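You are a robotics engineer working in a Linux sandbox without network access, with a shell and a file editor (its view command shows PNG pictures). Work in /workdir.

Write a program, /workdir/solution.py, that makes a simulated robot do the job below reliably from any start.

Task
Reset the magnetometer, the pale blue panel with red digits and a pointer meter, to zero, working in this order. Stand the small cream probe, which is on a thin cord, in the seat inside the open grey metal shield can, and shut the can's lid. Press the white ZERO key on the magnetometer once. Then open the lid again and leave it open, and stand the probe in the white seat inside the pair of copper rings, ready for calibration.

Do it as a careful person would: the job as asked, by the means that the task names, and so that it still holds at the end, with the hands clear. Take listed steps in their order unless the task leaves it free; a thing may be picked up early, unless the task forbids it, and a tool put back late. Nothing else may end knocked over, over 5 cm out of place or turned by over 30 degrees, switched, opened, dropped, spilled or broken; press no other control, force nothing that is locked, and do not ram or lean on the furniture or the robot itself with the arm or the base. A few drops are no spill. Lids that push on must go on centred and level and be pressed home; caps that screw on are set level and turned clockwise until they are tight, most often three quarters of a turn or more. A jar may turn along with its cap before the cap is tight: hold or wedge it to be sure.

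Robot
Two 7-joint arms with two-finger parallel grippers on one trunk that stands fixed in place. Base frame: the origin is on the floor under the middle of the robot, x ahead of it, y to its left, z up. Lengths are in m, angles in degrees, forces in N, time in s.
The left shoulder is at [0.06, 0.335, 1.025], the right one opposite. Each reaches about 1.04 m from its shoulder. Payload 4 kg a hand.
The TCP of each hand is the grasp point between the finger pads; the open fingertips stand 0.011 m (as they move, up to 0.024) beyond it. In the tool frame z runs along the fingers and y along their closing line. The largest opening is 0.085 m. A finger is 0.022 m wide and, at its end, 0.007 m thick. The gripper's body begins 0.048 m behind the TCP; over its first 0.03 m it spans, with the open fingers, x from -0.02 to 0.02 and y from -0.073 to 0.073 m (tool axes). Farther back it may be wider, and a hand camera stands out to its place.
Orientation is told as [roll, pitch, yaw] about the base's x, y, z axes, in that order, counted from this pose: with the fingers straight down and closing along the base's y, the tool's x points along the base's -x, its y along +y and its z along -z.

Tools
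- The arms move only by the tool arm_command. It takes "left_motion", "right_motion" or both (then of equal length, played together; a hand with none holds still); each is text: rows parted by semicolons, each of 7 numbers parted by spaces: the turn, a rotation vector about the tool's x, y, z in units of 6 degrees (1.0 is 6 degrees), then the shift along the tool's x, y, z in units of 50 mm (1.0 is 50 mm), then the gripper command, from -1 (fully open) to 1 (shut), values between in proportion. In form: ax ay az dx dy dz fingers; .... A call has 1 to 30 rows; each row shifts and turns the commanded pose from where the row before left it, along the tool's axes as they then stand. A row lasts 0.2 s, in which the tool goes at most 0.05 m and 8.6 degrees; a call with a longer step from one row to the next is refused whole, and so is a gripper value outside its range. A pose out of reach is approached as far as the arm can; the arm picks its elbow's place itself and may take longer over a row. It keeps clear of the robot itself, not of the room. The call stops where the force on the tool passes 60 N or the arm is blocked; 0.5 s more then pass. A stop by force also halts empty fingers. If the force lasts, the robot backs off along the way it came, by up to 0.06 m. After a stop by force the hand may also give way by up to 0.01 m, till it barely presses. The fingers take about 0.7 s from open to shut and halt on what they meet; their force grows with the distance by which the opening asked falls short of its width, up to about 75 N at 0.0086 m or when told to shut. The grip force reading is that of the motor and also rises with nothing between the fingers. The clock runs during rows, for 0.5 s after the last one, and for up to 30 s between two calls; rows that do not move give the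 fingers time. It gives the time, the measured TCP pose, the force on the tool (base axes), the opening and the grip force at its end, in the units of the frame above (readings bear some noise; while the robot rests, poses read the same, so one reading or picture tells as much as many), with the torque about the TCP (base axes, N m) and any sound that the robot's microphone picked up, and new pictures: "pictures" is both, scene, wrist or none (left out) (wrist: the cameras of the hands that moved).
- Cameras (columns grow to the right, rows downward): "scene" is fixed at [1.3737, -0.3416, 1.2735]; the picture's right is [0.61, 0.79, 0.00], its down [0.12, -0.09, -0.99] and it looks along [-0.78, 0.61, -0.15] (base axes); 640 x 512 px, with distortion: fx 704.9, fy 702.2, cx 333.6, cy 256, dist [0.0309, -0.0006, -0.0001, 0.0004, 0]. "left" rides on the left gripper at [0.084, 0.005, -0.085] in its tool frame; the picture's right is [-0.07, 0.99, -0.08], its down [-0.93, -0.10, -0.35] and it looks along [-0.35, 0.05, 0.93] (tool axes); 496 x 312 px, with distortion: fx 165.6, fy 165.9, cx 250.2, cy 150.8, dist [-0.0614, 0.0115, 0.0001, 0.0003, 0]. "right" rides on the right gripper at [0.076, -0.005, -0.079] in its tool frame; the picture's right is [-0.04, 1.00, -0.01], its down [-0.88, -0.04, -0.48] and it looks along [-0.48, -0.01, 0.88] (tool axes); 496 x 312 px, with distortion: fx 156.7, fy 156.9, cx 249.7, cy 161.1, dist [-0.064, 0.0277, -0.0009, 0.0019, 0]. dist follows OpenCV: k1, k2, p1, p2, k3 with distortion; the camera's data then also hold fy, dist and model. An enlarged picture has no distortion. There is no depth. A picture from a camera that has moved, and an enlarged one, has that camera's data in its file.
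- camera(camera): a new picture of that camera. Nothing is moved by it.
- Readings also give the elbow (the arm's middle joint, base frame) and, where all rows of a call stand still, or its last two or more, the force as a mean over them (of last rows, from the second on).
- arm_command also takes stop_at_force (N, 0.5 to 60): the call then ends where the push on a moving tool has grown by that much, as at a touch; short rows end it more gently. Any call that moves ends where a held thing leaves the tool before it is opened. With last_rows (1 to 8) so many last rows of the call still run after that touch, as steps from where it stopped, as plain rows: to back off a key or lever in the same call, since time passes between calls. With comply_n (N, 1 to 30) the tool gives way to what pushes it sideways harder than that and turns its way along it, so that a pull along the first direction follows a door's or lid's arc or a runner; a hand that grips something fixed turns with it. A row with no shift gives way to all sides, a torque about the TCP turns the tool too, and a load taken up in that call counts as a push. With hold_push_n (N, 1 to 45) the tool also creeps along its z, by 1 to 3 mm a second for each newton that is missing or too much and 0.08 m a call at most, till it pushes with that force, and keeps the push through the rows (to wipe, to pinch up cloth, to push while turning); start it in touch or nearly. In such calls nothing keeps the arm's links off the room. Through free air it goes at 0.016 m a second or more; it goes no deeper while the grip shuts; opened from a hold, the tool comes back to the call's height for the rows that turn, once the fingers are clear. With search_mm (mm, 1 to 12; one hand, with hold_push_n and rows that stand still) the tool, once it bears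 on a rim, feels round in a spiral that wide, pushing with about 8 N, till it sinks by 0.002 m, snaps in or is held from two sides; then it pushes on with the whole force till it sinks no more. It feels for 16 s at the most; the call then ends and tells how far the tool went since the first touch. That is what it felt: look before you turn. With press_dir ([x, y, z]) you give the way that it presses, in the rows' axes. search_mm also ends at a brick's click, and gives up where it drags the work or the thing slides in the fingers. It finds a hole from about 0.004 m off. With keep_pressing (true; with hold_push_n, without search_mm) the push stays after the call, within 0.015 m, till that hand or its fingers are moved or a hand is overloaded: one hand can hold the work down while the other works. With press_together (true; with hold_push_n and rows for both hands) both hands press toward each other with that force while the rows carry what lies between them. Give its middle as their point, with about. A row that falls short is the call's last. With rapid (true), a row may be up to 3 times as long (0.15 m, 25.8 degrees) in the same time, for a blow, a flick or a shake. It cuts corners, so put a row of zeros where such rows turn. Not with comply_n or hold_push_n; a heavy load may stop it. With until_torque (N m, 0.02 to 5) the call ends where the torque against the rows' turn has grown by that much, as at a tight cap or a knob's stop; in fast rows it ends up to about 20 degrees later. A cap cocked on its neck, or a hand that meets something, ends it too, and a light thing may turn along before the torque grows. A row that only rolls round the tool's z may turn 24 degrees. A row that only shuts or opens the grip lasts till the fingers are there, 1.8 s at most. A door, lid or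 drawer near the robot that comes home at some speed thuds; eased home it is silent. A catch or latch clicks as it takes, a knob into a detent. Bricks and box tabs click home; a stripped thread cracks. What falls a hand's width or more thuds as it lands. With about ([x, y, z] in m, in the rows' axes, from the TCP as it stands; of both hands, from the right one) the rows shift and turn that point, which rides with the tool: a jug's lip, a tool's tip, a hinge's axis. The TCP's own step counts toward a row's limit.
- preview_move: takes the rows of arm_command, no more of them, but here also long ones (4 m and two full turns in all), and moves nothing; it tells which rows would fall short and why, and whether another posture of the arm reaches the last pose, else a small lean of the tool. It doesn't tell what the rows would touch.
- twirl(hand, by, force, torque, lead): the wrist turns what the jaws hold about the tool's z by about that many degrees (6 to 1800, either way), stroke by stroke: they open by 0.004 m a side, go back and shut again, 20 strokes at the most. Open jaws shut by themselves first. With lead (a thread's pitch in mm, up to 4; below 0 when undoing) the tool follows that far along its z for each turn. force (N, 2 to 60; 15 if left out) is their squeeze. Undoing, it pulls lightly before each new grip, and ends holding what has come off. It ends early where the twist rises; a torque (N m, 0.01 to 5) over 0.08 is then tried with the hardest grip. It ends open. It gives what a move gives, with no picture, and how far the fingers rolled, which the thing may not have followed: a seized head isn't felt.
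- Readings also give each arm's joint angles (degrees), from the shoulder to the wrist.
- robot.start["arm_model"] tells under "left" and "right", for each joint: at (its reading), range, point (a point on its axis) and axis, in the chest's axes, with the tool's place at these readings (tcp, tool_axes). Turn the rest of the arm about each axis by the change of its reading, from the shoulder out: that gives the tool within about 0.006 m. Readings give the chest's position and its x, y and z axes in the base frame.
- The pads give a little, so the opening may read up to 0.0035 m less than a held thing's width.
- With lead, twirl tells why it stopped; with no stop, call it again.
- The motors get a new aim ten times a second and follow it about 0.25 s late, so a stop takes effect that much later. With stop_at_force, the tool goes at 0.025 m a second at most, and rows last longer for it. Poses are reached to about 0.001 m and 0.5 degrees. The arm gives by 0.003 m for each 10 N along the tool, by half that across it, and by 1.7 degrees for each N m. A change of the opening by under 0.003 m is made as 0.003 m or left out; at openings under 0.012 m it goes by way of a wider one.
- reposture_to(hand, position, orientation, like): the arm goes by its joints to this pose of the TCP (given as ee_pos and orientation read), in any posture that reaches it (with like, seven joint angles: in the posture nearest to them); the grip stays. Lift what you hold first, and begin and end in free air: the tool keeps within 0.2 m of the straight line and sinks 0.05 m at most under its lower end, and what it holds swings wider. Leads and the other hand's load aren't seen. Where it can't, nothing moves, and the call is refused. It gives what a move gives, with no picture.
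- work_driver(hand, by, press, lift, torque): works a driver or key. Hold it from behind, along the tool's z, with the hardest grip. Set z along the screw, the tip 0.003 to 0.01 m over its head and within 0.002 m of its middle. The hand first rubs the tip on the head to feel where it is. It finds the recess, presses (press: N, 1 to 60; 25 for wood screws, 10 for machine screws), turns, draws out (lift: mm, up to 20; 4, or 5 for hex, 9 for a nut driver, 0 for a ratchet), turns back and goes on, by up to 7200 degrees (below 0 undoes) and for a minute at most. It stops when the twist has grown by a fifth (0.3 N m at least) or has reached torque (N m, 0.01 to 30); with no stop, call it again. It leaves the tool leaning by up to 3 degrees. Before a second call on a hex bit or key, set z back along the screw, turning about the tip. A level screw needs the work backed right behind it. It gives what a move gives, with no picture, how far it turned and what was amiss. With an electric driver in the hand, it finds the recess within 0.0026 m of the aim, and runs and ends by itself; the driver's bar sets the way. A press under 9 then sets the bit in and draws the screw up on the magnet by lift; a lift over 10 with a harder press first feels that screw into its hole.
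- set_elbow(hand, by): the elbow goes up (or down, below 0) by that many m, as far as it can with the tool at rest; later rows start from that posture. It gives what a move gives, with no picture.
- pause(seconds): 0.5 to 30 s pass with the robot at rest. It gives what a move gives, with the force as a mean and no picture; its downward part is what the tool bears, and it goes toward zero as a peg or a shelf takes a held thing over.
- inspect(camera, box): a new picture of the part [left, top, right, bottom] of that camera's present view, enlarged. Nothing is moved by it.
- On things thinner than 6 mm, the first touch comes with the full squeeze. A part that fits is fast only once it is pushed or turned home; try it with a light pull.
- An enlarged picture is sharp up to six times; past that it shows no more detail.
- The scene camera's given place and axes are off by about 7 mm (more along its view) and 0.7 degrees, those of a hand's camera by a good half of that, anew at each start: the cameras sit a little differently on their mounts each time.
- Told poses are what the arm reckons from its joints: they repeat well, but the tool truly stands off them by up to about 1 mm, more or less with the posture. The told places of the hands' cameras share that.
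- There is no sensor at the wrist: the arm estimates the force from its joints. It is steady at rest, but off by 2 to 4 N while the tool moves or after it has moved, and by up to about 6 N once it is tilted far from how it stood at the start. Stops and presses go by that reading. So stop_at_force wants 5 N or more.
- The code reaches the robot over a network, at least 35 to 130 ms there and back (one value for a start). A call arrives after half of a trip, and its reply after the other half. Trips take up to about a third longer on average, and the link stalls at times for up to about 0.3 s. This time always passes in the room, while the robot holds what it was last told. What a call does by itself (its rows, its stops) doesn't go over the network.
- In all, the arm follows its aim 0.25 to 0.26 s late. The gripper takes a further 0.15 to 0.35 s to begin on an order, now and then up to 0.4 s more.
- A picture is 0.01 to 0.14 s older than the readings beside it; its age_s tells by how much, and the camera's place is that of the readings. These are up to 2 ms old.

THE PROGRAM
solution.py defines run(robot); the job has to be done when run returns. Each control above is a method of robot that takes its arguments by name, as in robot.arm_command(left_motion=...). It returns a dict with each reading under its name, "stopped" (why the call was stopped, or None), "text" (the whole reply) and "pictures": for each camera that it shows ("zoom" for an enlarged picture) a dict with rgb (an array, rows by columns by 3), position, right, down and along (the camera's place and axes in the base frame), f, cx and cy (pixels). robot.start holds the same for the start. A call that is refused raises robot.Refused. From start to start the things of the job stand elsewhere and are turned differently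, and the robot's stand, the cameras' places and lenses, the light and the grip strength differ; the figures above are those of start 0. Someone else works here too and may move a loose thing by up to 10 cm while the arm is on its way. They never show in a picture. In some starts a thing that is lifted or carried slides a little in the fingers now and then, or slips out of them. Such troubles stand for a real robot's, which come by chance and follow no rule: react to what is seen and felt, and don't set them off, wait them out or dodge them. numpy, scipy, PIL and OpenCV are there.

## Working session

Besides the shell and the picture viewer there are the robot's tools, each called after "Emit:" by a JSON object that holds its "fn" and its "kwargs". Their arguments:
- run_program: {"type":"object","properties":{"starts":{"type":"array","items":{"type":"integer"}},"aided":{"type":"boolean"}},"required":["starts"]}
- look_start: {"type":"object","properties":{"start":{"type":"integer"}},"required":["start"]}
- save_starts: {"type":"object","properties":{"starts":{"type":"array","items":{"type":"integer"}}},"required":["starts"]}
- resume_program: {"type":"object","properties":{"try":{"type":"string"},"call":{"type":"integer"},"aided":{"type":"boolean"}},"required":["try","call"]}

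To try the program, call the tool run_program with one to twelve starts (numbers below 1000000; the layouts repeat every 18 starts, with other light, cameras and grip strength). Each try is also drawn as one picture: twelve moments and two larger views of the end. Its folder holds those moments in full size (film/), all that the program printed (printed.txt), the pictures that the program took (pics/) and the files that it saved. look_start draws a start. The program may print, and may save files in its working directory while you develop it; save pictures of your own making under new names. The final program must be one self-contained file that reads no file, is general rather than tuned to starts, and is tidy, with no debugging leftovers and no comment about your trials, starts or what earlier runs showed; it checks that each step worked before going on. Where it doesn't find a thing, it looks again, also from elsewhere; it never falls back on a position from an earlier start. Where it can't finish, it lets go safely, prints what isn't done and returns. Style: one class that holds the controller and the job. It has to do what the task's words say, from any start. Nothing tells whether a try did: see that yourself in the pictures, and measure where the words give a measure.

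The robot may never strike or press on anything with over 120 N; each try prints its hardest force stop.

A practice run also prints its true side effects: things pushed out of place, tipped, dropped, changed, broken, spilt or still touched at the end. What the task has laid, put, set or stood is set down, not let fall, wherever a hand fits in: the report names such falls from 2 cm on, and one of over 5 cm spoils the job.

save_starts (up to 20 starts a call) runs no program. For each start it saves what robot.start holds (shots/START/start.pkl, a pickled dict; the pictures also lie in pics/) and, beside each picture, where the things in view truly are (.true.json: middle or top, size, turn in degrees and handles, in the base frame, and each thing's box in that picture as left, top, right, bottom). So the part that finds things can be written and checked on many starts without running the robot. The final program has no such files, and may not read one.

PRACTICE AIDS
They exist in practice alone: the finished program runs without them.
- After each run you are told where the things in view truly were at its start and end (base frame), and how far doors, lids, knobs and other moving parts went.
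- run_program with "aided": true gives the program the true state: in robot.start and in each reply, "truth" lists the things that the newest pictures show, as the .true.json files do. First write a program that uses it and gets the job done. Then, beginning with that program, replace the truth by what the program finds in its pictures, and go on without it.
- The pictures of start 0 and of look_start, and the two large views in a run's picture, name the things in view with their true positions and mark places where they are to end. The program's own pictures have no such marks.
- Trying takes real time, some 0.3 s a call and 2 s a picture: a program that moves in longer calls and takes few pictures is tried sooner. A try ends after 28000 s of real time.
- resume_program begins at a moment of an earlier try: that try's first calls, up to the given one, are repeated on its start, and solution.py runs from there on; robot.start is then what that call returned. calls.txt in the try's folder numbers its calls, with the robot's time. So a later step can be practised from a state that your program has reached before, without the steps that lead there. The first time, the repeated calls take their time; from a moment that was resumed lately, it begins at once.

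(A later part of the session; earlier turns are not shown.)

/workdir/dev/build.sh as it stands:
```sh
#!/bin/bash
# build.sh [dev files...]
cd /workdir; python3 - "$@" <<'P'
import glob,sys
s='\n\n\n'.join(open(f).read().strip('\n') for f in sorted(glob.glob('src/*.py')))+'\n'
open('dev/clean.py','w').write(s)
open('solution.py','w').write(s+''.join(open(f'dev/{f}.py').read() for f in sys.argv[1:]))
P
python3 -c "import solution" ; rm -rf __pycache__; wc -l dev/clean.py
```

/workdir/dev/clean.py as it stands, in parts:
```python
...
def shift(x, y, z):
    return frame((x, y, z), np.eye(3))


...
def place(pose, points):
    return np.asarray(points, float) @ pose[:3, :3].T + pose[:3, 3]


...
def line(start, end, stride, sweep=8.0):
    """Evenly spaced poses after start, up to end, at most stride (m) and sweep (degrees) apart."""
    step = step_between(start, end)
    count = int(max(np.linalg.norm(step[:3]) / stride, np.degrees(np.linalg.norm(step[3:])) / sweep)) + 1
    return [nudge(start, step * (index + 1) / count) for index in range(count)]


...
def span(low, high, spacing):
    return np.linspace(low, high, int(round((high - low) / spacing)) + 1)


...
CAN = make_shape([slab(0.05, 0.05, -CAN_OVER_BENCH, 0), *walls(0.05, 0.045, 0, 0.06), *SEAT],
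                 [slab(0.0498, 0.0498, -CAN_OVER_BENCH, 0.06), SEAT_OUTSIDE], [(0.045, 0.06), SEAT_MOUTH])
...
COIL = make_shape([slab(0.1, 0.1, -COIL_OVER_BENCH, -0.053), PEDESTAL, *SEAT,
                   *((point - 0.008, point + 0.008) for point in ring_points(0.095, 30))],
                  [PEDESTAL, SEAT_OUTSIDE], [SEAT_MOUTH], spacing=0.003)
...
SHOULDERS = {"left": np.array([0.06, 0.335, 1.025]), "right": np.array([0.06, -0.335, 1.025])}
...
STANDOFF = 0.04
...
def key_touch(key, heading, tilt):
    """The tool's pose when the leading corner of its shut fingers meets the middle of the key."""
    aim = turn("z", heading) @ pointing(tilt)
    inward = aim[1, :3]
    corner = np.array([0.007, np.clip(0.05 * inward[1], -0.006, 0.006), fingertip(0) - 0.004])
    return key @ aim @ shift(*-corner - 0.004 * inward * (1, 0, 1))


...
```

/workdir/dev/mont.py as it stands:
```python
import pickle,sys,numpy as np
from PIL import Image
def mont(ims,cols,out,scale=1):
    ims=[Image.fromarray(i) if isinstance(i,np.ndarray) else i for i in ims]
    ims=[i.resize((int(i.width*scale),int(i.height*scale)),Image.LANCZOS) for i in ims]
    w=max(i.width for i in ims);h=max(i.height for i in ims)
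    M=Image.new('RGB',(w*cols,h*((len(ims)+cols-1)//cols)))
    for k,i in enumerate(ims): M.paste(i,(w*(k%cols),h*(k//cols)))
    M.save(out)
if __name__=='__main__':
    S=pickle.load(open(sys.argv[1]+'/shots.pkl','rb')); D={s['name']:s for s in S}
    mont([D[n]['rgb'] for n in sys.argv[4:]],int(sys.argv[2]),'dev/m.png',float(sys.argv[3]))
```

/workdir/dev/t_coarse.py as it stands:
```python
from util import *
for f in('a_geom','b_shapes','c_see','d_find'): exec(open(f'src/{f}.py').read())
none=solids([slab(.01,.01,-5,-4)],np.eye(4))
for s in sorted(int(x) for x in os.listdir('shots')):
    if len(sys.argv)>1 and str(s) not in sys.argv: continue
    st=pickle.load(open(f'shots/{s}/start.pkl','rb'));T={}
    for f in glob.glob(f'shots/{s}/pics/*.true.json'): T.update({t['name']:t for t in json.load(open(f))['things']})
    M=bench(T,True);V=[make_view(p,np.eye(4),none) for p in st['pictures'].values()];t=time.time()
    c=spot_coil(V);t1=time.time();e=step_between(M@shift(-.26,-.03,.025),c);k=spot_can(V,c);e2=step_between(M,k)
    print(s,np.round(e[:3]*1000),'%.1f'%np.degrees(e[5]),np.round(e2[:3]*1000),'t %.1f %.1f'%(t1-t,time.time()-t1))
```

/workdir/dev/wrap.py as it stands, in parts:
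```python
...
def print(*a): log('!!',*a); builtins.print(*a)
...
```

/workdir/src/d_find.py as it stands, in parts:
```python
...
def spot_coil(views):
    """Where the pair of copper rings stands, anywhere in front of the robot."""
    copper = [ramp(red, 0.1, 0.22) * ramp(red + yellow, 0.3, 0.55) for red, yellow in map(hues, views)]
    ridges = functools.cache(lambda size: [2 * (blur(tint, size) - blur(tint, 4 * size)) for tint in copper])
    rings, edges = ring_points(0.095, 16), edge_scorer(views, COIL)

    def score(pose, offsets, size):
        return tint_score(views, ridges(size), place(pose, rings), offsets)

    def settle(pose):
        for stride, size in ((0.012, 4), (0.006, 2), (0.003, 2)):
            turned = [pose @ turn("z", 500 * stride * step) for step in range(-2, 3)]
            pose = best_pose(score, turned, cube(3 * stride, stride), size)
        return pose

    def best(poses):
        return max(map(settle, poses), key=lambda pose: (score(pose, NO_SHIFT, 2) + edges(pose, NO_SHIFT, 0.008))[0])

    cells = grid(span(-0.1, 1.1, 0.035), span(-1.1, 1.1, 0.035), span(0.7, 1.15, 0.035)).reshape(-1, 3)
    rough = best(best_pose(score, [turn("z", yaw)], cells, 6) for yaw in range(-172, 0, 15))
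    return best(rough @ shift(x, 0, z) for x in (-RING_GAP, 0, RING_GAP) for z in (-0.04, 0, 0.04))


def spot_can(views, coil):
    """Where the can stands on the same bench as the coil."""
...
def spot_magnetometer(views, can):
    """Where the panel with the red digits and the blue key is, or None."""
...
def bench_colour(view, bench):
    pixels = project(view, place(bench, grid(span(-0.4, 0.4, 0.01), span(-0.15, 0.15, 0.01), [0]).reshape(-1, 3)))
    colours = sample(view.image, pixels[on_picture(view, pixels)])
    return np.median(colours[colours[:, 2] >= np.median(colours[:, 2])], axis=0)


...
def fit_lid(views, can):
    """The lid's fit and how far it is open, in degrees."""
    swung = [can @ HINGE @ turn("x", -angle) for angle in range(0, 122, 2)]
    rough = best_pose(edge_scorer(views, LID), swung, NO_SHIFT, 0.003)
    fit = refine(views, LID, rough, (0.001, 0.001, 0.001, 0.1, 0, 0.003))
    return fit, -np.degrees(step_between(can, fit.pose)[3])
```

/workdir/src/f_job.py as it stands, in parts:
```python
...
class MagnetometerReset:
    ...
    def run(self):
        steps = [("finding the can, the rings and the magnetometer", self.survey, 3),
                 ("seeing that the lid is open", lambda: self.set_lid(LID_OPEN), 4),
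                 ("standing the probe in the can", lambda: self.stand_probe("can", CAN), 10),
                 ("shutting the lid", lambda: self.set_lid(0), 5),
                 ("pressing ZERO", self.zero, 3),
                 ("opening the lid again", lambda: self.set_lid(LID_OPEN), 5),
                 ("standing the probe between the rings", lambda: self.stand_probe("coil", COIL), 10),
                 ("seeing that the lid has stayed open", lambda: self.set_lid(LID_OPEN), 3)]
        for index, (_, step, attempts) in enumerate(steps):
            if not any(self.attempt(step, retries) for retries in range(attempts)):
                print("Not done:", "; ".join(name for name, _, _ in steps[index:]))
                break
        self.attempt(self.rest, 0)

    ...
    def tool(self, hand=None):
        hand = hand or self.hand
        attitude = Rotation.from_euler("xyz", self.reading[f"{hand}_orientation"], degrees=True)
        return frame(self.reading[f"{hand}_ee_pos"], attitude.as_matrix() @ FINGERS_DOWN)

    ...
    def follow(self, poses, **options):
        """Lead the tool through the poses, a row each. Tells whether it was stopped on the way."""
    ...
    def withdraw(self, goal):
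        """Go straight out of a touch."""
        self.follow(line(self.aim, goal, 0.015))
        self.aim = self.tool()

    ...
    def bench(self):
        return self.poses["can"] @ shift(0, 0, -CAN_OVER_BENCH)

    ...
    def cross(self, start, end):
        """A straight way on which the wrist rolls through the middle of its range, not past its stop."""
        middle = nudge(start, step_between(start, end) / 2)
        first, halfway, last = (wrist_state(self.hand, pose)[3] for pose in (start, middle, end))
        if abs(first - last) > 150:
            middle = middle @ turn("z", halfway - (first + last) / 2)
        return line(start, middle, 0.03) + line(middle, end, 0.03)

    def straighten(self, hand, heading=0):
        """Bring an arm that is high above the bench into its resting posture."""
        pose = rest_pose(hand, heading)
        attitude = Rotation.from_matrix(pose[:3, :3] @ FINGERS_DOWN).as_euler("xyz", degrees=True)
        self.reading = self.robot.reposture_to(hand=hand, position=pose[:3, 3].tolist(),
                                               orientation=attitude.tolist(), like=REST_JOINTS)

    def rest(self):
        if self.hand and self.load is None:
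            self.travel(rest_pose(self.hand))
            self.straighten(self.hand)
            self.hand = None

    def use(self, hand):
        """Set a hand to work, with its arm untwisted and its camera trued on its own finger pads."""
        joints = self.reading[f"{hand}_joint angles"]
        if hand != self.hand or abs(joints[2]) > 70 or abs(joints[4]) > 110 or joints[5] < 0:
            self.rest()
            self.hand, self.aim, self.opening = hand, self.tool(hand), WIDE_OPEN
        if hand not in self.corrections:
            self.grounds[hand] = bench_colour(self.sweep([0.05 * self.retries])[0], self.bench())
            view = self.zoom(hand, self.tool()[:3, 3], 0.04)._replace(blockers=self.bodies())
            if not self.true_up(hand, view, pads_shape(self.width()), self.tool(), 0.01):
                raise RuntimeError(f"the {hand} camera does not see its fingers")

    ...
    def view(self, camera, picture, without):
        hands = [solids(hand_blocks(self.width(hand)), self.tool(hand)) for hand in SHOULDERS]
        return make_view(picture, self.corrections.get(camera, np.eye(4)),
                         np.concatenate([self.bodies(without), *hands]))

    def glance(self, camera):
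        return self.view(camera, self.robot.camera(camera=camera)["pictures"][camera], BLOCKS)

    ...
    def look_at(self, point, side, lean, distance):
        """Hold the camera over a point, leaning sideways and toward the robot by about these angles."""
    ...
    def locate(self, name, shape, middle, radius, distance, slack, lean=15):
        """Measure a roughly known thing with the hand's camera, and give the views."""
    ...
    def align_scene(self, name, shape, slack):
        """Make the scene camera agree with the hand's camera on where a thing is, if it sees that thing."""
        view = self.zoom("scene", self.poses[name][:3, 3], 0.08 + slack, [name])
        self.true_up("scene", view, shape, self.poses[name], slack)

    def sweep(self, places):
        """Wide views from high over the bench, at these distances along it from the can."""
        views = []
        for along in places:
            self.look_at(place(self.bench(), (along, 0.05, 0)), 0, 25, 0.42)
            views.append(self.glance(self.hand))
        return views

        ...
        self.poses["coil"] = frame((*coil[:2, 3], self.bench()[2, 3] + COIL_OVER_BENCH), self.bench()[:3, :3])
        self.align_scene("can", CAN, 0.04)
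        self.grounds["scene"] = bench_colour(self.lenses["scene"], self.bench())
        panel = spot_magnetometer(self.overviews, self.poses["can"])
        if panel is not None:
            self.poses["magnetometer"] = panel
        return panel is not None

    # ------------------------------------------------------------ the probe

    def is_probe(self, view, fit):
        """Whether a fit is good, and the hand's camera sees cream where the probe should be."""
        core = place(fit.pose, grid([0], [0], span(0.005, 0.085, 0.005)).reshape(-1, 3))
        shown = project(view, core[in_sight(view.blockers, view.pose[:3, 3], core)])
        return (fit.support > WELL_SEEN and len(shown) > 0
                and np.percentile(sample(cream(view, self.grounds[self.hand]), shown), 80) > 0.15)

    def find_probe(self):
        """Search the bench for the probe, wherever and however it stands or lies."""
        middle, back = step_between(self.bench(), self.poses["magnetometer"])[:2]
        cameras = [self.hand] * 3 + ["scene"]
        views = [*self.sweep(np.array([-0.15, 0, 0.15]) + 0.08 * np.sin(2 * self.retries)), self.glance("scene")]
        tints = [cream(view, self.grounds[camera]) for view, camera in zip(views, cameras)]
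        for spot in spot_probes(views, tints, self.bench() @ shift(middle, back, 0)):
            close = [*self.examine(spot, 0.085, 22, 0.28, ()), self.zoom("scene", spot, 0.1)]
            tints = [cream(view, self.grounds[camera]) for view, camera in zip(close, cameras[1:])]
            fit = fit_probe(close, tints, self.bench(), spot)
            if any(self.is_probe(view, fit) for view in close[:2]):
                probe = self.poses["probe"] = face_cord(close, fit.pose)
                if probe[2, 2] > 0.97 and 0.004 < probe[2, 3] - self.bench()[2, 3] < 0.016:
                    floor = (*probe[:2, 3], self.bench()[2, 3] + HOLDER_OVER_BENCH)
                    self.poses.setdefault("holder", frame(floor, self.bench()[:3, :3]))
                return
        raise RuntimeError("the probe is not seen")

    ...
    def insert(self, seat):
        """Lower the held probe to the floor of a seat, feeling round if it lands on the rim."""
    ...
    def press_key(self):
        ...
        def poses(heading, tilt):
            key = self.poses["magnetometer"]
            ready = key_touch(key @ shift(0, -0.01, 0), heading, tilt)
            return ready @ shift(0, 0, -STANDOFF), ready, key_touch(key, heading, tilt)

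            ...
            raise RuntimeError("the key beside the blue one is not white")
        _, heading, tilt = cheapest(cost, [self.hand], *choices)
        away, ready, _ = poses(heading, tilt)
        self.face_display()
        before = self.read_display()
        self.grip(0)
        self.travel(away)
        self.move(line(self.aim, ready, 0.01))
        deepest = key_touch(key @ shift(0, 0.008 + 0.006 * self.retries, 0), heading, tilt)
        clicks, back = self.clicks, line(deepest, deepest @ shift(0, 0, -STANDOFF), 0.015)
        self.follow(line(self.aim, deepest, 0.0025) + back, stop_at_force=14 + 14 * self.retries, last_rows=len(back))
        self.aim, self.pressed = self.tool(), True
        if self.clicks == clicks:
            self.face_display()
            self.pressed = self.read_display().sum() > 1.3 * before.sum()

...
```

```bash
cd /workdir && cat > solution.py <<'E'
import numpy as np
from scipy.spatial.transform import Rotation as Rot
def run(robot):
    s=robot.start;R=Rot.from_euler('xyz',s['left_orientation'],degrees=True).as_matrix()@np.diag([-1,1,-1])
    v=np.array([np.sin(np.radians(42)),np.cos(np.radians(42)),0]);p0=np.array(s['left_ee_pos']);u=np.cross(v,[0,0,1])
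    def row(d): return '0 0 0 %f %f %f 1'%tuple(R.T@v*d/50)
    def go(rows,pic='none',**k):
        r=robot.arm_command(left_motion=';'.join(rows),pictures=pic,**k)
        return r,r['text'].partition('heard:')[2].partition('\n')[0].count('click')
    rng=np.random.default_rng(0)
    def trial(rows,**k):
        r,c=go(rows,**k)
        d=R.T@(p0+rng.uniform(-.002,.002,3)-np.array(r['left_ee_pos']))/0.05
        r2,c2=go(['0 0 0 %f %f %f 1'%tuple(d/3)]*3,'wrist');t=r2['truth'];t=t['things'] if isinstance(t,dict) else t
        return '%d%s%s%s'%(c,'+%d'%c2 if c2 else '','s' if r['stopped'] else '','STUCK' if any(k['now']>.0005 for k in t if 'zero key' in k['name']) else '')
    print('straight stop14',[trial([row(2.25)]*8+[row(-7)]*2,stop_at_force=14,last_rows=2) for _ in range(16)])
    print('straight stop10',[trial([row(2.25)]*8+[row(-7)]*2,stop_at_force=10,last_rows=2) for _ in range(12)])
    print('z stop14',[trial([row(2.25)]*8+['0 0 0 0 0 -0.27 1']*3,stop_at_force=14,last_rows=3) for _ in range(10)])
E
```

```text
(no output)
```

Emit:
{"fn": "resume_program", "kwargs": {"try": "011_start4", "call": 91, "aided": true}}

```text
start 4: the program ran to its end; ended at 323 s after 76 calls; force stops 0; side effects: the hand isn't clear of shield lid; picture: runs/014_start4/film.png
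truly, at the start (base frame, m): fluxgate probe middle [0.699, 0.402, 0.911], turned -42.0 degrees; shield can seat top [0.489, 0.483, 0.908], turned -42.0 degrees; shield can lid middle [0.552, 0.564, 1.011], turned to 108.9 degrees (shut 0.0, open 115.0); magnetometer zero key middle [0.602, 0.674, 0.978], slid to -0.0 (shut 0.0, open 0.002); calibration coil seat top [0.276, 0.635, 0.933], turned -42.0 degrees; radiation counter volts dial middle [0.552, 0.709, 1.2], turned to -75.0 degrees (shut -75.0, open 75.0); radiation counter count key middle [0.646, 0.634, 1.19], slid to -0.0 (shut 0.0, open 0.002); radiation counter power switch middle [0.474, 0.787, 1.19], turned to -7.0 degrees (shut -7.0, open 7.0); magnetometer coil dial middle [0.529, 0.729, 0.988], turned to -75.0 degrees (shut -75.0, open 75.0); magnetometer scale key middle [0.646, 0.634, 0.978], slid to -0.0 (shut 0.0, open 0.002)
truly, at the end (base frame, m): fluxgate probe middle [0.49, 0.482, 0.953], turned -43.0 degrees; shield can lid middle [0.482, 0.486, 1.005], turned to -0.0 degrees (shut 0.0, open 115.0); magnetometer zero key middle [0.602, 0.674, 0.978], slid to -0.0 (shut 0.0, open 0.002); magnetometer scale key middle [0.646, 0.634, 0.978], slid to -0.0 (shut 0.0, open 0.002); magnetometer coil dial middle [0.529, 0.729, 0.988], turned to -75.0 degrees (shut -75.0, open 75.0); magnetometer power switch middle [0.466, 0.793, 0.978], turned to 7.0 degrees (shut -7.0, open 7.0); radiation counter count key middle [0.646, 0.634, 1.19], slid to -0.0 (shut 0.0, open 0.002); radiation counter volts dial middle [0.552, 0.709, 1.2], turned to -75.0 degrees (shut -75.0, open 75.0); probe cord middle [0.648, 0.426, 0.895]; radiation counter power switch middle [0.474, 0.787, 1.19], turned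 to -7.0 degrees (shut -7.0, open 7.0); ionosonde power switch middle [0.348, 0.901, 0.957], turned to -7.0 degrees (shut -7.0, open 7.0); ionosonde sweep key middle [0.268, 0.976, 0.978], slid to -0.0 (shut 0.0, open 0.002)
truly, parts that move: shield can lid turns from 0 (shut) to 115 (open) degrees: 108.9 at the start, -0 to 108.9 on the way, -0 at the end; magnetometer zero key slides from 0 (shut) to 2 (open) mm: -0 at the start, -0 to -0 on the way, -0 at the end; radiation counter volts dial turns from -75 (shut) to 75 (open) degrees: -75 at the start, -75 to -75 on the way, -75 at the end; radiation counter count key slides from 0 (shut) to 2 (open) mm: -0 at the start, -0 to -0 on the way, -0 at the end; radiation counter power switch turns from -7 (shut) to 7 (open) degrees: -7 at the start, -7 to -7 on the way, -7 at the end; magnetometer coil dial turns from -75 (shut) to 75 (open) degrees: -75 at the start, -75 to -75 on the way, -75 at the end; magnetometer scale key slides from 0 (shut) to 2 (open) mm: -0 at the start, -0 to -0 on the way, -0 at the end; magnetometer power switch turns from -7 (shut) to 7 (open) degrees: 7 at the start, 7 to 7 on the way, 7 at the end
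straight stop14 ['1', '1', '1', '1', '1', '1', '1', '1', '1', '1', '1', '1', '1', '1', '1', '1']
straight stop10 ['1', '1', '1', '1', '1', '1', '1', '1', '1', '1', '1', '1']
z stop14 ['1', '1', '1', '1', '1', '1', '1', '1', '1', '1']
```

```bash
cd /workdir && python3 dev/t_coarse.py; cut -c1-200 runs/011_start9/log.txt | head -50
```

```text
0 [ 3. -4. 11.] -0.2 [ 7. -3.  3.] t 3.6 0.4
1 [  2. -12.  -0.] 0.7 [-1. -7. -0.] t 3.7 0.4
2 [ 0. -5. -0.] 1.2 [ 4. -5. -0.] t 3.6 0.4
3 [-4.  5. -1.] -1.2 [-6.  8. -1.] t 3.7 0.5
4 [ 6. -7.  1.] -0.9 [ 4. -3.  1.] t 3.6 0.4
5 [ 5.  1. -1.] 1.1 [ 2.  0. -1.] t 3.6 0.5
6 [-1.  8. -2.] 0.5 [-4.  4. -2.] t 3.6 0.3
7 [ 7. -7.  4.] 1.0 [ 4. -1.  4.] t 3.6 0.5
8 [-1. -1.  7.] 1.5 [-5.  0.  7.] t 3.6 0.4
9 [ 2. -8. -1.] 0.9 [-2. -2.  7.] t 3.4 0.4
10 [ 0. -6.  9.] -0.4 [-2. -6.  9.] t 3.5 0.3
11 [-5.  7. -6.] -1.3 [-0.  9. -6.] t 3.5 0.5
12 [ -1.   2. -16.] 0.9 [ 2.  7. -8.] t 3.5 0.4
13 [  8. -14.   4.] -0.4 [-2. -7. 12.] t 3.8 0.4
14 [  6. -11.   3.] 0.6 [ 3. -7.  3.] t 3.8 0.5
15 [ -1. -19. -10.] -0.7 [  4.   7. -10.] t 3.8 0.4
16 [ 3. -5. -1.] 1.2 [-0.  9. -1.] t 3.9 0.4
17 [ 1. -4.  9.] 0.7 [-10.  -0.   1.] t 3.7 0.4
18 [  4. -11.   5.] -0.2 [  2. -11.   5.] t 3.6 0.4
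19 [ 11. -10.  11.] 0.7 [ 1. -6.  3.] t 3.8 0.5
20 [1. 6. 5.] -0.3 [ 6.  6. -3.] t 3.4 0.4
21 [-5.  5.  4.] 1.7 [-45.  20.  -4.] t 3.6 0.5
22 [ 3.  2. 14.] 2.1 [-0. -2.  6.] t 3.6 0.4
23 [-1.  0. -9.] -0.4 [ 3.  0. -9.] t 3.5 0.4
24 [-0. 12. -7.] 0.5 [-4.  8. -7.] t 3.6 0.4
25 [ 7.  2. -0.] -0.5 [ 4.  1. -0.] t 3.6 0.5
26 [-3.  7. -1.] 0.0 [ 2.  8. -1.] t 3.6 0.5
27 [ 5. -8.  7.] 0.9 [ 1. -2.  7.] t 3.6 0.4
28 [ 7. -1. 21.] -0.4 [-3. -8. 13.] t 3.5 0.5
29 [-2. -3.  1.] 0.2 [-5. -0.  1.] t 3.6 0.4
30 [16. -6. 20.] 0.9 [ 5. -8. 12.] t 3.6 0.4
31 [-9. -5. -5.] -0.3 [-4.  2. -5.] t 3.5 0.4
32 [ 4. -6. -1.] 0.6 [ 1. -9. -1.] t 3.5 0.5
33 [ -0. -10. -13.] -0.7 [ 5.  2. -5.] t 3.7 0.5
34 [ 3.  5. 13.] 1.2 [-0.  5.  5.] t 3.6 0.4
35 [ -5.   7. -13.] 0.7 [ -1.  11. -13.] t 3.7 0.6
53 [  6. -12. -20.] -3.8 [  0.   7. -12.] t 3.7 0.5
71 [-1.  2.  1.] -0.9 [-4. -0.  1.] t 3.7 0.5
   #1 t8 l [-371.8 -287.4  286.1] F [-3  1  0] w85.1 q [ -1 -15   1 102  -1  58   2]   115.0
   #3 t16 r [ 298.1 -317.4  285.8] F [ 0 -1  1] w85.1 q [  0 -15   1 102  -1  59   2]   115.0
spot_coil [-258.4  -37.7   22.3] [0. 0. 1.]
spot_can [-1.8 -2.   5.3] [0. 0. 1.]
   #5 t26 r [  -2.3 -135.5  220.3] F [0 0 0] w85.1 q [ 24  22 -24  79  42  55 -58]   115.0
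007_pads 1 [  -5.  -136.3  227.5] [-103.2 -104.7  -37.8] sup 0.95 moved [ 4.1 -2.4 -6. ]
   #8 t28 r [-111.9 -139.8  221.6] F [ 1 -1  0] w85.1 q [ 38  32 -22  63  46  66 -63]   115.0
   #10 t31 r [ 107.9 -134.7  220.4] F [-1  0 -1] w85.1 q [  7  14 -25  90  32  44 -42]   115.0
spot_coil [-258.5  -35.3   24.7] [0.  0.  0.9]
spot_can [-1.9  0.1 -0.3] [0.  0.  0.9]
   #12 t42 r [ 76.5 -56.7 281.8] F [0 2 0] w85.1 q [ 13  26 -24  62  33  61 -36]   115.0
   #14 t44 r [ -83.7 -133.8  247.7] F [ 1 -1  0] w85.1 q [ 37  27 -20  69  49  61 -65]   115.0
015_CAN 2 [-1.7  0.7 -2.2] [0.  0.  0.4] sup 0.70 moved [ 0.2  0.6 -1.9]
015_LID [-1.6 53.4 59.2] [-113.1   -0.3    0.3] sup 0.66 115.0
016_CAN 1 [-12.   -9.4  -9.2] [0.  0.  0.4] sup 0.84 moved [-10.4 -10.   -7. ]
spot_magnetometer None
== attempt 0 False t 44.4
   #17 t51 r [ 298.9 -316.5  285.9] F [1 1 0] w85.1 q [  8 -16   7 102   2  58  -1]   115.0
   #18 t52 r [ 297.2 -317.6  285.5] F [1 1 0] w85.1 q [  2 -16   2 102   0  58   1]   115.0
   #19 t53 l [-503.2 -304.5  285.8] F [-2  1 -2] w85.1 q [-10 -16   8 102   4  58  -2]   115.0
   #21 t54 r [ 166.4 -335.   285.8] F [1 0 2] w85.1 q [ 10 -16  -6 102  -4  58   5]   115.0
spot_coil [-258.5  -34.6   25.3] [ 0.   0.  -0.6]
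spot_can [-1.  -5.9  8.3] [ 0.   0.  -0.6]
   #23 t70 r [-175.3 -119.9  225.5] F [ 1 -1 -1] w85.1 q [ 44  39 -25  58  63  67 -75]   115.0
   #25 t73 r [ 165.3 -143.3  223.8] F [1 2 0] w85.1 q [ -6  11 -31  94  29  42 -37]   115.0
spot_coil [-249.   -23.8 -119.8] [ 0.   0.  -0.6]
spot_can [-398.4   30.1 -136.8] [ 0.   0.  -0.6]
   #27 t91 r [-220.4 -110.5  111.3] F [ 4 -3 -1] w85.1 q [ 58  58 -14  51  80  76 -96] row 20 (right hand): the arm was blocked (hand on something outside); the   115.0
!! Trouble: stopped in row 20 (right hand): the arm was blocked (hand on something outside); the commanded pose is now the measured one
   #28 t92 r [-220.4 -110.5  111.5] F [ 4 -3  0] w85.1 q [ 58  58 -14  51  80  76 -96]   115.0
   #29 t93 r [-231.2 -144.8  128.4] F [1 1 0] w85.1 q [ 61  56 -15  53  79  78 -97]   115.0
== attempt 1 None t 92.6
   #30 t98 r [ 297.8 -317.6  287.2] F [-1  1  0] w85.1 q [ 20 -16  14 102   8  59  -6]   115.0
   #31 t99 r [ 297.6 -317.8  286. ] F [ 0  0 -1] w85.1 q [  0 -15   1 102   0  58   2]   115.0
   #32 t102 l [-243.8 -316.   285.8] F [-2  1  0] w85.1 q [  8 -16  -7 102  -6  58   6]   115.0
   #34 t103 r [ 426.7 -346.2  286. ] F [1 0 0] w85.1 q [ -9 -16   9 102   4  58  -3]   115.0
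spot_coil [-249.1  -26.8 -122.8] [0.  0.  0.9]
spot_can [ 198.6  123.4 -139.8] [0.  0.  0.9]
   #36 t126 r [-29.9 -13.2  72.8] F [ 1  0 -1] w85.1 q [ 27  43 -15  70  49  42 -62]   115.0
   #38 t128 r [-2.1 -8.4 71.9] F [0 1 1] w85.8 q [ 18  40 -18  79  47  28 -56] row 7 (right hand): the arm was blocked (hand on something outside); the c  115.0
!! Trouble: stopped in row 7 (right hand): the arm was blocked (hand on something outside); the commanded pose is now the measured one
   #39 t128 r [-5.6 -9.8 71.4] F [-1  1  2] w85.1 q [ 18  40 -19  79  47  27 -55]   115.0
   #40 t130 r [  1.6 -35.6  99.8] F [1 2 0] w85.1 q [ 16  35 -20  83  45  29 -54]   115.0
== attempt 2 None t 129.8
!! Not done: finding the can, the rings and the magnetometer; seeing that the lid is open; standing the probe in the can; shutting the lid; pressing ZERO; opening the lid again; standing the probe bet
   #41 t134 r [ 296.7 -317.5  287.5] F [ 0  0 -2] w85.1 q [-20 -16 -12 101  -9  59  10]   115.0
   #42 t136 r [ 297.5 -317.5  286.1] F [-1  1  1] w85.1 q [  0 -15   1 102  -1  58   2]   115.0
== attempt 0 None t 135.8
```

```bash
cd /workdir && ls runs/011_start9/pics | head -40 && python3 -c "
import sys;sys.path.insert(0,'dev')
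from mont import mont
from PIL import Image
import glob
fs=sorted(glob.glob('runs/011_start9/pics/*.png'))
fs=[f for f in fs if 'zoom' not in f][:8]
print(fs)
ims=[Image.open(f).convert('RGB') for f in fs];ims=[i.resize((i.width*312//i.height,312)) for i in ims]
mont(ims,3,'dev/m.png',0.9)"
```

```text
000_left.json
000_left.png
000_right.json
000_right.png
000_scene.json
000_scene.png
003_left.json
003_left.png
006_right.json
006_right.png
009_right.json
009_right.png
010_zoom.json
010_zoom.png
012_right.json
012_right.png
014_right.json
014_right.png
017_zoom.json
017_zoom.png
019_zoom.json
019_zoom.png
020_zoom.json
020_zoom.png
025_left.json
025_left.png
027_right.json
027_right.png
030_right.json
030_right.png
032_right.json
032_right.png
041_left.json
041_left.png
043_right.json
043_right.png
046_right.json
046_right.png
['runs/011_start9/pics/000_left.png', 'runs/011_start9/pics/000_right.png', 'runs/011_start9/pics/000_scene.png', 'runs/011_start9/pics/003_left.png', 'runs/011_start9/pics/006_right.png', 'runs/011_start9/pics/009_right.png', 'runs/011_start9/pics/012_right.png', 'runs/011_start9/pics/014_right.png']
```

View /workdir/dev/m.png

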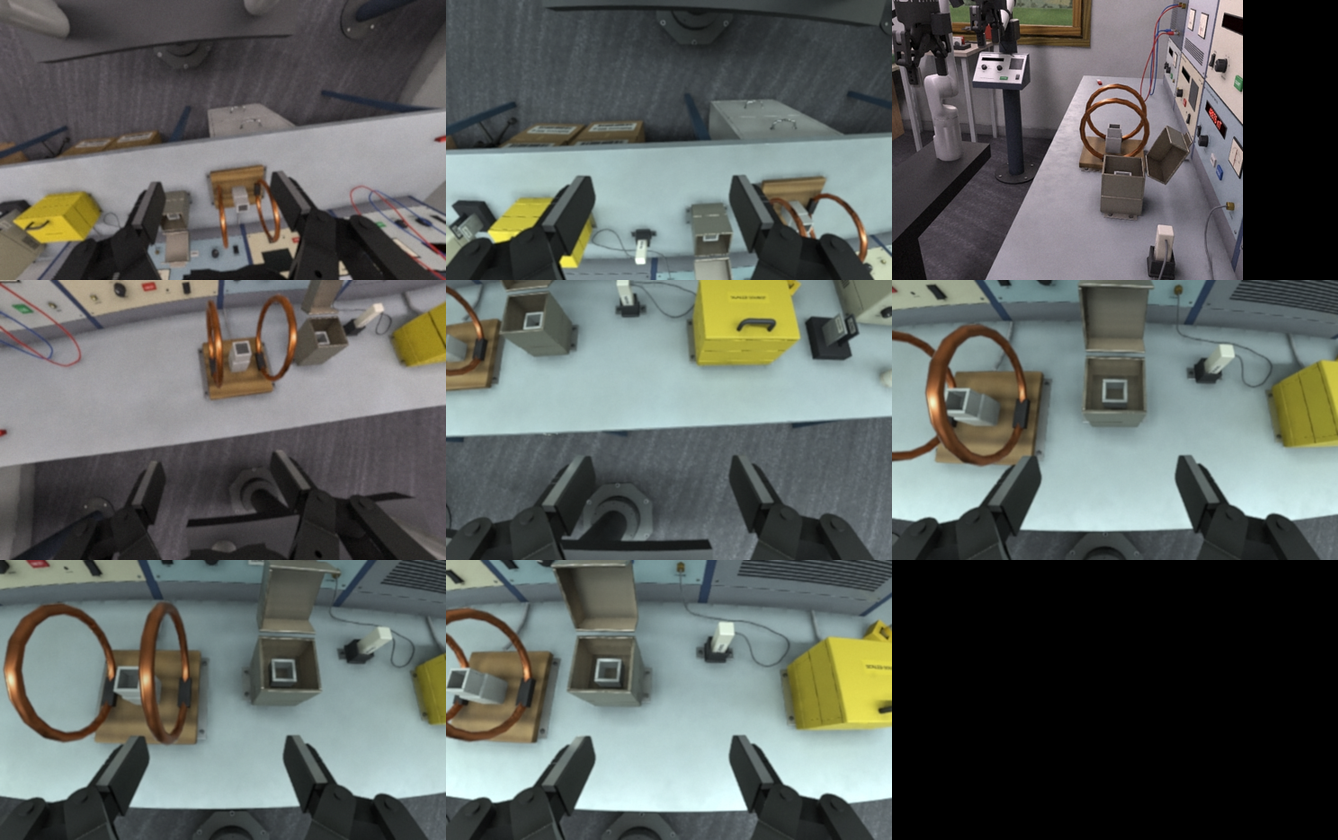

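```bash
cd /workdir && python3 - <<'E'
import re
def sub(f,a,b):
    s=open(f).read(); assert s.count(a)==1,(f,a,s.count(a)); open(f,'w').write(s.replace(a,b))
J='src/f_job.py'
s=open(J).read()
a=s.index('    def sweep(self, places):');b=s.index('    # ------------------------------------------------------------ the probe')
s=s[:a]+'''    def sweep(self, places, back=0.05, height=0.0, lean=25):
        """Wide views from high over the bench, at these distances along it from the can."""
        views = []
        for along in np.add(places, 0.08 * np.sin(2 * self.retries)):
            self.look_at(place(self.bench(), (along, back, height)), 0, lean, 0.42)
            views.append(self.glance(self.hand))
        return views

    def nearest_hand(self, name):
        return min(SHOULDERS, key=lambda hand: np.linalg.norm(self.poses[name][:3, 3] - SHOULDERS[hand]))

    def survey(self):
        """Find the coil and the can from afar, then measure them; each attempt adds views from new places."""
        self.rest()
        for hand in SHOULDERS:
            self.straighten(hand, 22 * np.sin(2 * self.retries))
            self.overviews.append(self.glance(hand))
        coil = spot_coil(self.overviews)
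        self.poses = {"coil": coil, "can": spot_can(self.overviews, coil)}
        self.use(self.nearest_hand("coil"))
        self.locate("coil", COIL, (0, 0, 0), 0.11, 0.4, 0.04)
        self.use(self.nearest_hand("can"))
        self.poses["can"] = spot_can(self.overviews + self.sweep([-0.11, 0.11]), self.poses["coil"])
        views = self.locate("can", CAN, (0, 0.04, 0.06), 0.13, 0.36, 0.03)
        self.poses["lid"] = fit_lid(views, self.poses["can"])[0].pose
        self.align_scene("can", CAN, 0.04)
        self.grounds["scene"] = bench_colour(self.lenses["scene"], self.bench())
        return True

    def find_magnetometer(self):
        views = [self.view("scene", self.robot.start["pictures"]["scene"], ()),
                 *self.sweep([0.15, 0, -0.15], 0.15, 0.14, 45)]
        panel = spot_magnetometer(views, self.poses["can"])
        if panel is not None:
            self.poses["magnetometer"] = panel
        return panel is not None

'''+s[b:]
open(J,'w').write(s)
sub(J,'''[("finding the can, the rings and the magnetometer", self.survey, 3),
''','''[("finding the rings and the can", self.survey, 4),
                 ("finding the magnetometer", self.find_magnetometer, 3),
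''')
sub(J,'self.sweep([0.05 * self.retries])[0]','self.sweep([0])[0]')
sub(J,'self.sweep(np.array([-0.15, 0, 0.15]) + 0.08 * np.sin(2 * self.retries))','self.sweep([-0.15, 0, 0.15])')
sub(J,'''        deepest = key_touch(key @ shift(0, 0.008 + 0.006 * self.retries, 0), heading, tilt)
        clicks, back = self.clicks, line(deepest, deepest @ shift(0, 0, -STANDOFF), 0.015)
        self.follow(line(self.aim, deepest, 0.0025) + back, stop_at_force=14 + 14 * self.retries, last_rows=len(back))
        self.aim, self.pressed = self.tool(), True
''','''        clicks, depth = self.clicks, 0.007 * (1 + self.retries)
        deepest, *back = (key_touch(key @ shift(0, depth - out, 0), heading, tilt) for out in (0, 0.007, 0.014))
        self.follow(line(self.aim, deepest, 0.0025) + back, stop_at_force=15 * (1 + self.retries), last_rows=len(back))
        self.aim, self.pressed = self.tool(), True
        self.withdraw(ready)
        self.withdraw(away)
''')
sub('src/d_find.py','span(0.7, 1.15, 0.035)','span(0.85, 1.03, 0.03)')
E
dev/build.sh wrap
```

```text
1176 dev/clean.py
```

Emit:
{"fn": "run_program", "kwargs": {"starts": [9,17,6], "aided": true}}

```text
start 9: the program ran to its end; ended at 318 s after 189 calls; force stops 0; side effects: none; picture: runs/015_start9/film.png
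truly, at the start (base frame, m): fluxgate probe middle [0.833, -0.23, 0.912], turned -87.0 degrees; shield can lid middle [0.849, -0.012, 1.006], turned to 115.0 degrees (shut 0.0, open 115.0); magnetometer zero key middle [0.959, 0.031, 0.979], slid to -0.0 (shut 0.0, open 0.002); calibration coil seat top [0.702, 0.235, 0.934], turned -87.0 degrees
truly, at the end (base frame, m): fluxgate probe middle [0.701, 0.233, 0.979], turned -89.0 degrees; shield can seat top [0.744, -0.024, 0.909], turned -87.0 degrees; shield can lid middle [0.844, -0.012, 1.012], turned to 107.5 degrees (shut 0.0, open 115.0); magnetometer zero key middle [0.959, 0.031, 0.979], slid to -0.0 (shut 0.0, open 0.002); calibration coil seat top [0.702, 0.235, 0.934], turned -87.0 degrees; lead castle lid middle [0.744, -0.504, 0.97], turned to -0.0 degrees (shut 0.0, open 105.0)
truly, parts that move: shield can lid turns from 0 (shut) to 115 (open) degrees: 115 at the start, -0 to 115 on the way, 107.5 at the end; magnetometer zero key slides from 0 (shut) to 2 (open) mm: -0 at the start, -0 to -0 on the way, -0 at the end; lead castle lid turns from 0 (shut) to 105 (open) degrees: -0 at the start, -0 to -0 on the way, -0 at the end; radiation counter count key slides from 0 (shut) to 2 (open) mm: -0 at the start, -0 to -0 on the way, -0 at the end; radiation counter volts dial turns from -75 (shut) to 75 (open) degrees: -75 at the start, -75 to -75 on the way, -75 at the end; magnetometer scale key slides from 0 (shut) to 2 (open) mm: -0 at the start, -0 to -0 on the way, -0 at the end; magnetometer coil dial turns from -75 (shut) to 75 (open) degrees: -75 at the start, -75 to -75 on the way, -75 at the end; radiation counter power switch turns from -7 (shut) to 7 (open) degrees: -7 at the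 start, -7 to -7 on the way, -7 at the end

start 17: the program ran to its end; ended at 276 s after 165 calls; force stops 0; side effects: none; picture: runs/015_start17/film.png
truly, at the start (base frame, m): fluxgate probe middle [0.44, -0.699, 0.909], turned -132.0 degrees; shield can seat top [0.522, -0.489, 0.906], turned -132.0 degrees; shield can lid middle [0.599, -0.549, 1.013], turned to 103.2 degrees (shut 0.0, open 115.0); magnetometer zero key middle [0.713, -0.602, 0.976], slid to -0.0 (shut 0.0, open 0.002); calibration coil seat top [0.674, -0.276, 0.931], turned -132.0 degrees; radiation counter count key middle [0.673, -0.646, 1.187], slid to -0.0 (shut 0.0, open 0.002); radiation counter volts dial middle [0.747, -0.552, 1.197], turned to -75.0 degrees (shut -75.0, open 75.0); magnetometer scale key middle [0.673, -0.646, 0.976], slid to -0.0 (shut 0.0, open 0.002)
truly, at the end (base frame, m): fluxgate probe middle [0.672, -0.276, 0.976], turned -133.0 degrees; shield can seat top [0.522, -0.489, 0.906], turned -132.0 degrees; shield can lid middle [0.602, -0.552, 1.009], turned to 108.1 degrees (shut 0.0, open 115.0); magnetometer zero key middle [0.713, -0.602, 0.976], slid to -0.0 (shut 0.0, open 0.002); calibration coil seat top [0.674, -0.276, 0.931], turned -132.0 degrees; probe cord middle [0.56, -0.486, 0.993]; radiation counter volts dial middle [0.747, -0.552, 1.197], turned to -75.0 degrees (shut -75.0, open 75.0); radiation counter count key middle [0.673, -0.646, 1.187], slid to -0.0 (shut 0.0, open 0.002); radiation counter power switch middle [0.825, -0.474, 1.187], turned to -7.0 degrees (shut -7.0, open 7.0); magnetometer coil dial middle [0.768, -0.529, 0.986], turned to -75.0 degrees (shut -75.0, open 75.0); magnetometer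 scale key middle [0.673, -0.646, 0.976], slid to -0.0 (shut 0.0, open 0.002)
truly, parts that move: shield can lid turns from 0 (shut) to 115 (open) degrees: 103.2 at the start, 0 to 108.2 on the way, 108.1 at the end; magnetometer zero key slides from 0 (shut) to 2 (open) mm: -0 at the start, -0 to -0 on the way, -0 at the end; radiation counter count key slides from 0 (shut) to 2 (open) mm: -0 at the start, -0 to -0 on the way, -0 at the end; radiation counter volts dial turns from -75 (shut) to 75 (open) degrees: -75 at the start, -75 to -75 on the way, -75 at the end; magnetometer scale key slides from 0 (shut) to 2 (open) mm: -0 at the start, -0 to -0 on the way, -0 at the end; radiation counter power switch turns from -7 (shut) to 7 (open) degrees: -7 at the start, -7 to -7 on the way, -7 at the end; magnetometer coil dial turns from -75 (shut) to 75 (open) degrees: -75 at the start, -75 to -75 on the way, -75 at the end; magnetometer power switch turns from -7 (shut) to 7 (open) degrees: 7 at the start, 7 to 7 on the way, 7 at the end

start 6: the program ran to its end; ended at 405 s after 284 calls; force stops 0; side effects: none; picture: runs/015_start6/film.png
truly, at the start (base frame, m): fluxgate probe middle [0.815, -0.2, 0.903], turned -87.0 degrees; shield can lid middle [0.829, 0.019, 0.997], turned to 115.0 degrees (shut 0.0, open 115.0); magnetometer zero key middle [0.938, 0.062, 0.97], slid to -0.0 (shut 0.0, open 0.002); calibration coil seat top [0.68, 0.264, 0.925], turned -87.0 degrees
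truly, at the end (base frame, m): fluxgate probe middle [0.68, 0.262, 0.97], turned -89.0 degrees; shield can seat top [0.724, 0.006, 0.9], turned -87.0 degrees; shield can lid middle [0.825, 0.018, 1.003], turned to 108.5 degrees (shut 0.0, open 115.0); magnetometer zero key middle [0.938, 0.062, 0.97], slid to -0.0 (shut 0.0, open 0.002); calibration coil seat top [0.68, 0.264, 0.925], turned -87.0 degrees; lead castle lid middle [0.729, -0.475, 0.962], turned to -0.0 degrees (shut 0.0, open 105.0)
truly, parts that move: shield can lid turns from 0 (shut) to 115 (open) degrees: 115 at the start, -0 to 115 on the way, 108.5 at the end; magnetometer zero key slides from 0 (shut) to 2 (open) mm: -0 at the start, -0 to -0 on the way, -0 at the end; lead castle lid turns from 0 (shut) to 105 (open) degrees: -0 at the start, -0 to -0 on the way, -0 at the end; radiation counter count key slides from 0 (shut) to 2 (open) mm: -0 at the start, -0 to -0 on the way, -0 at the end; radiation counter volts dial turns from -75 (shut) to 75 (open) degrees: -75 at the start, -75 to -75 on the way, -75 at the end; magnetometer scale key slides from 0 (shut) to 2 (open) mm: -0 at the start, -0 to -0 on the way, -0 at the end; magnetometer coil dial turns from -75 (shut) to 75 (open) degrees: -75 at the start, -75 to -75 on the way, -75 at the end; radiation counter power switch turns from -7 (shut) to 7 (open) degrees: -7 at the start, -7 to -7 on the way, -7 at the end
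Trouble: the probe does not go into the seat
```

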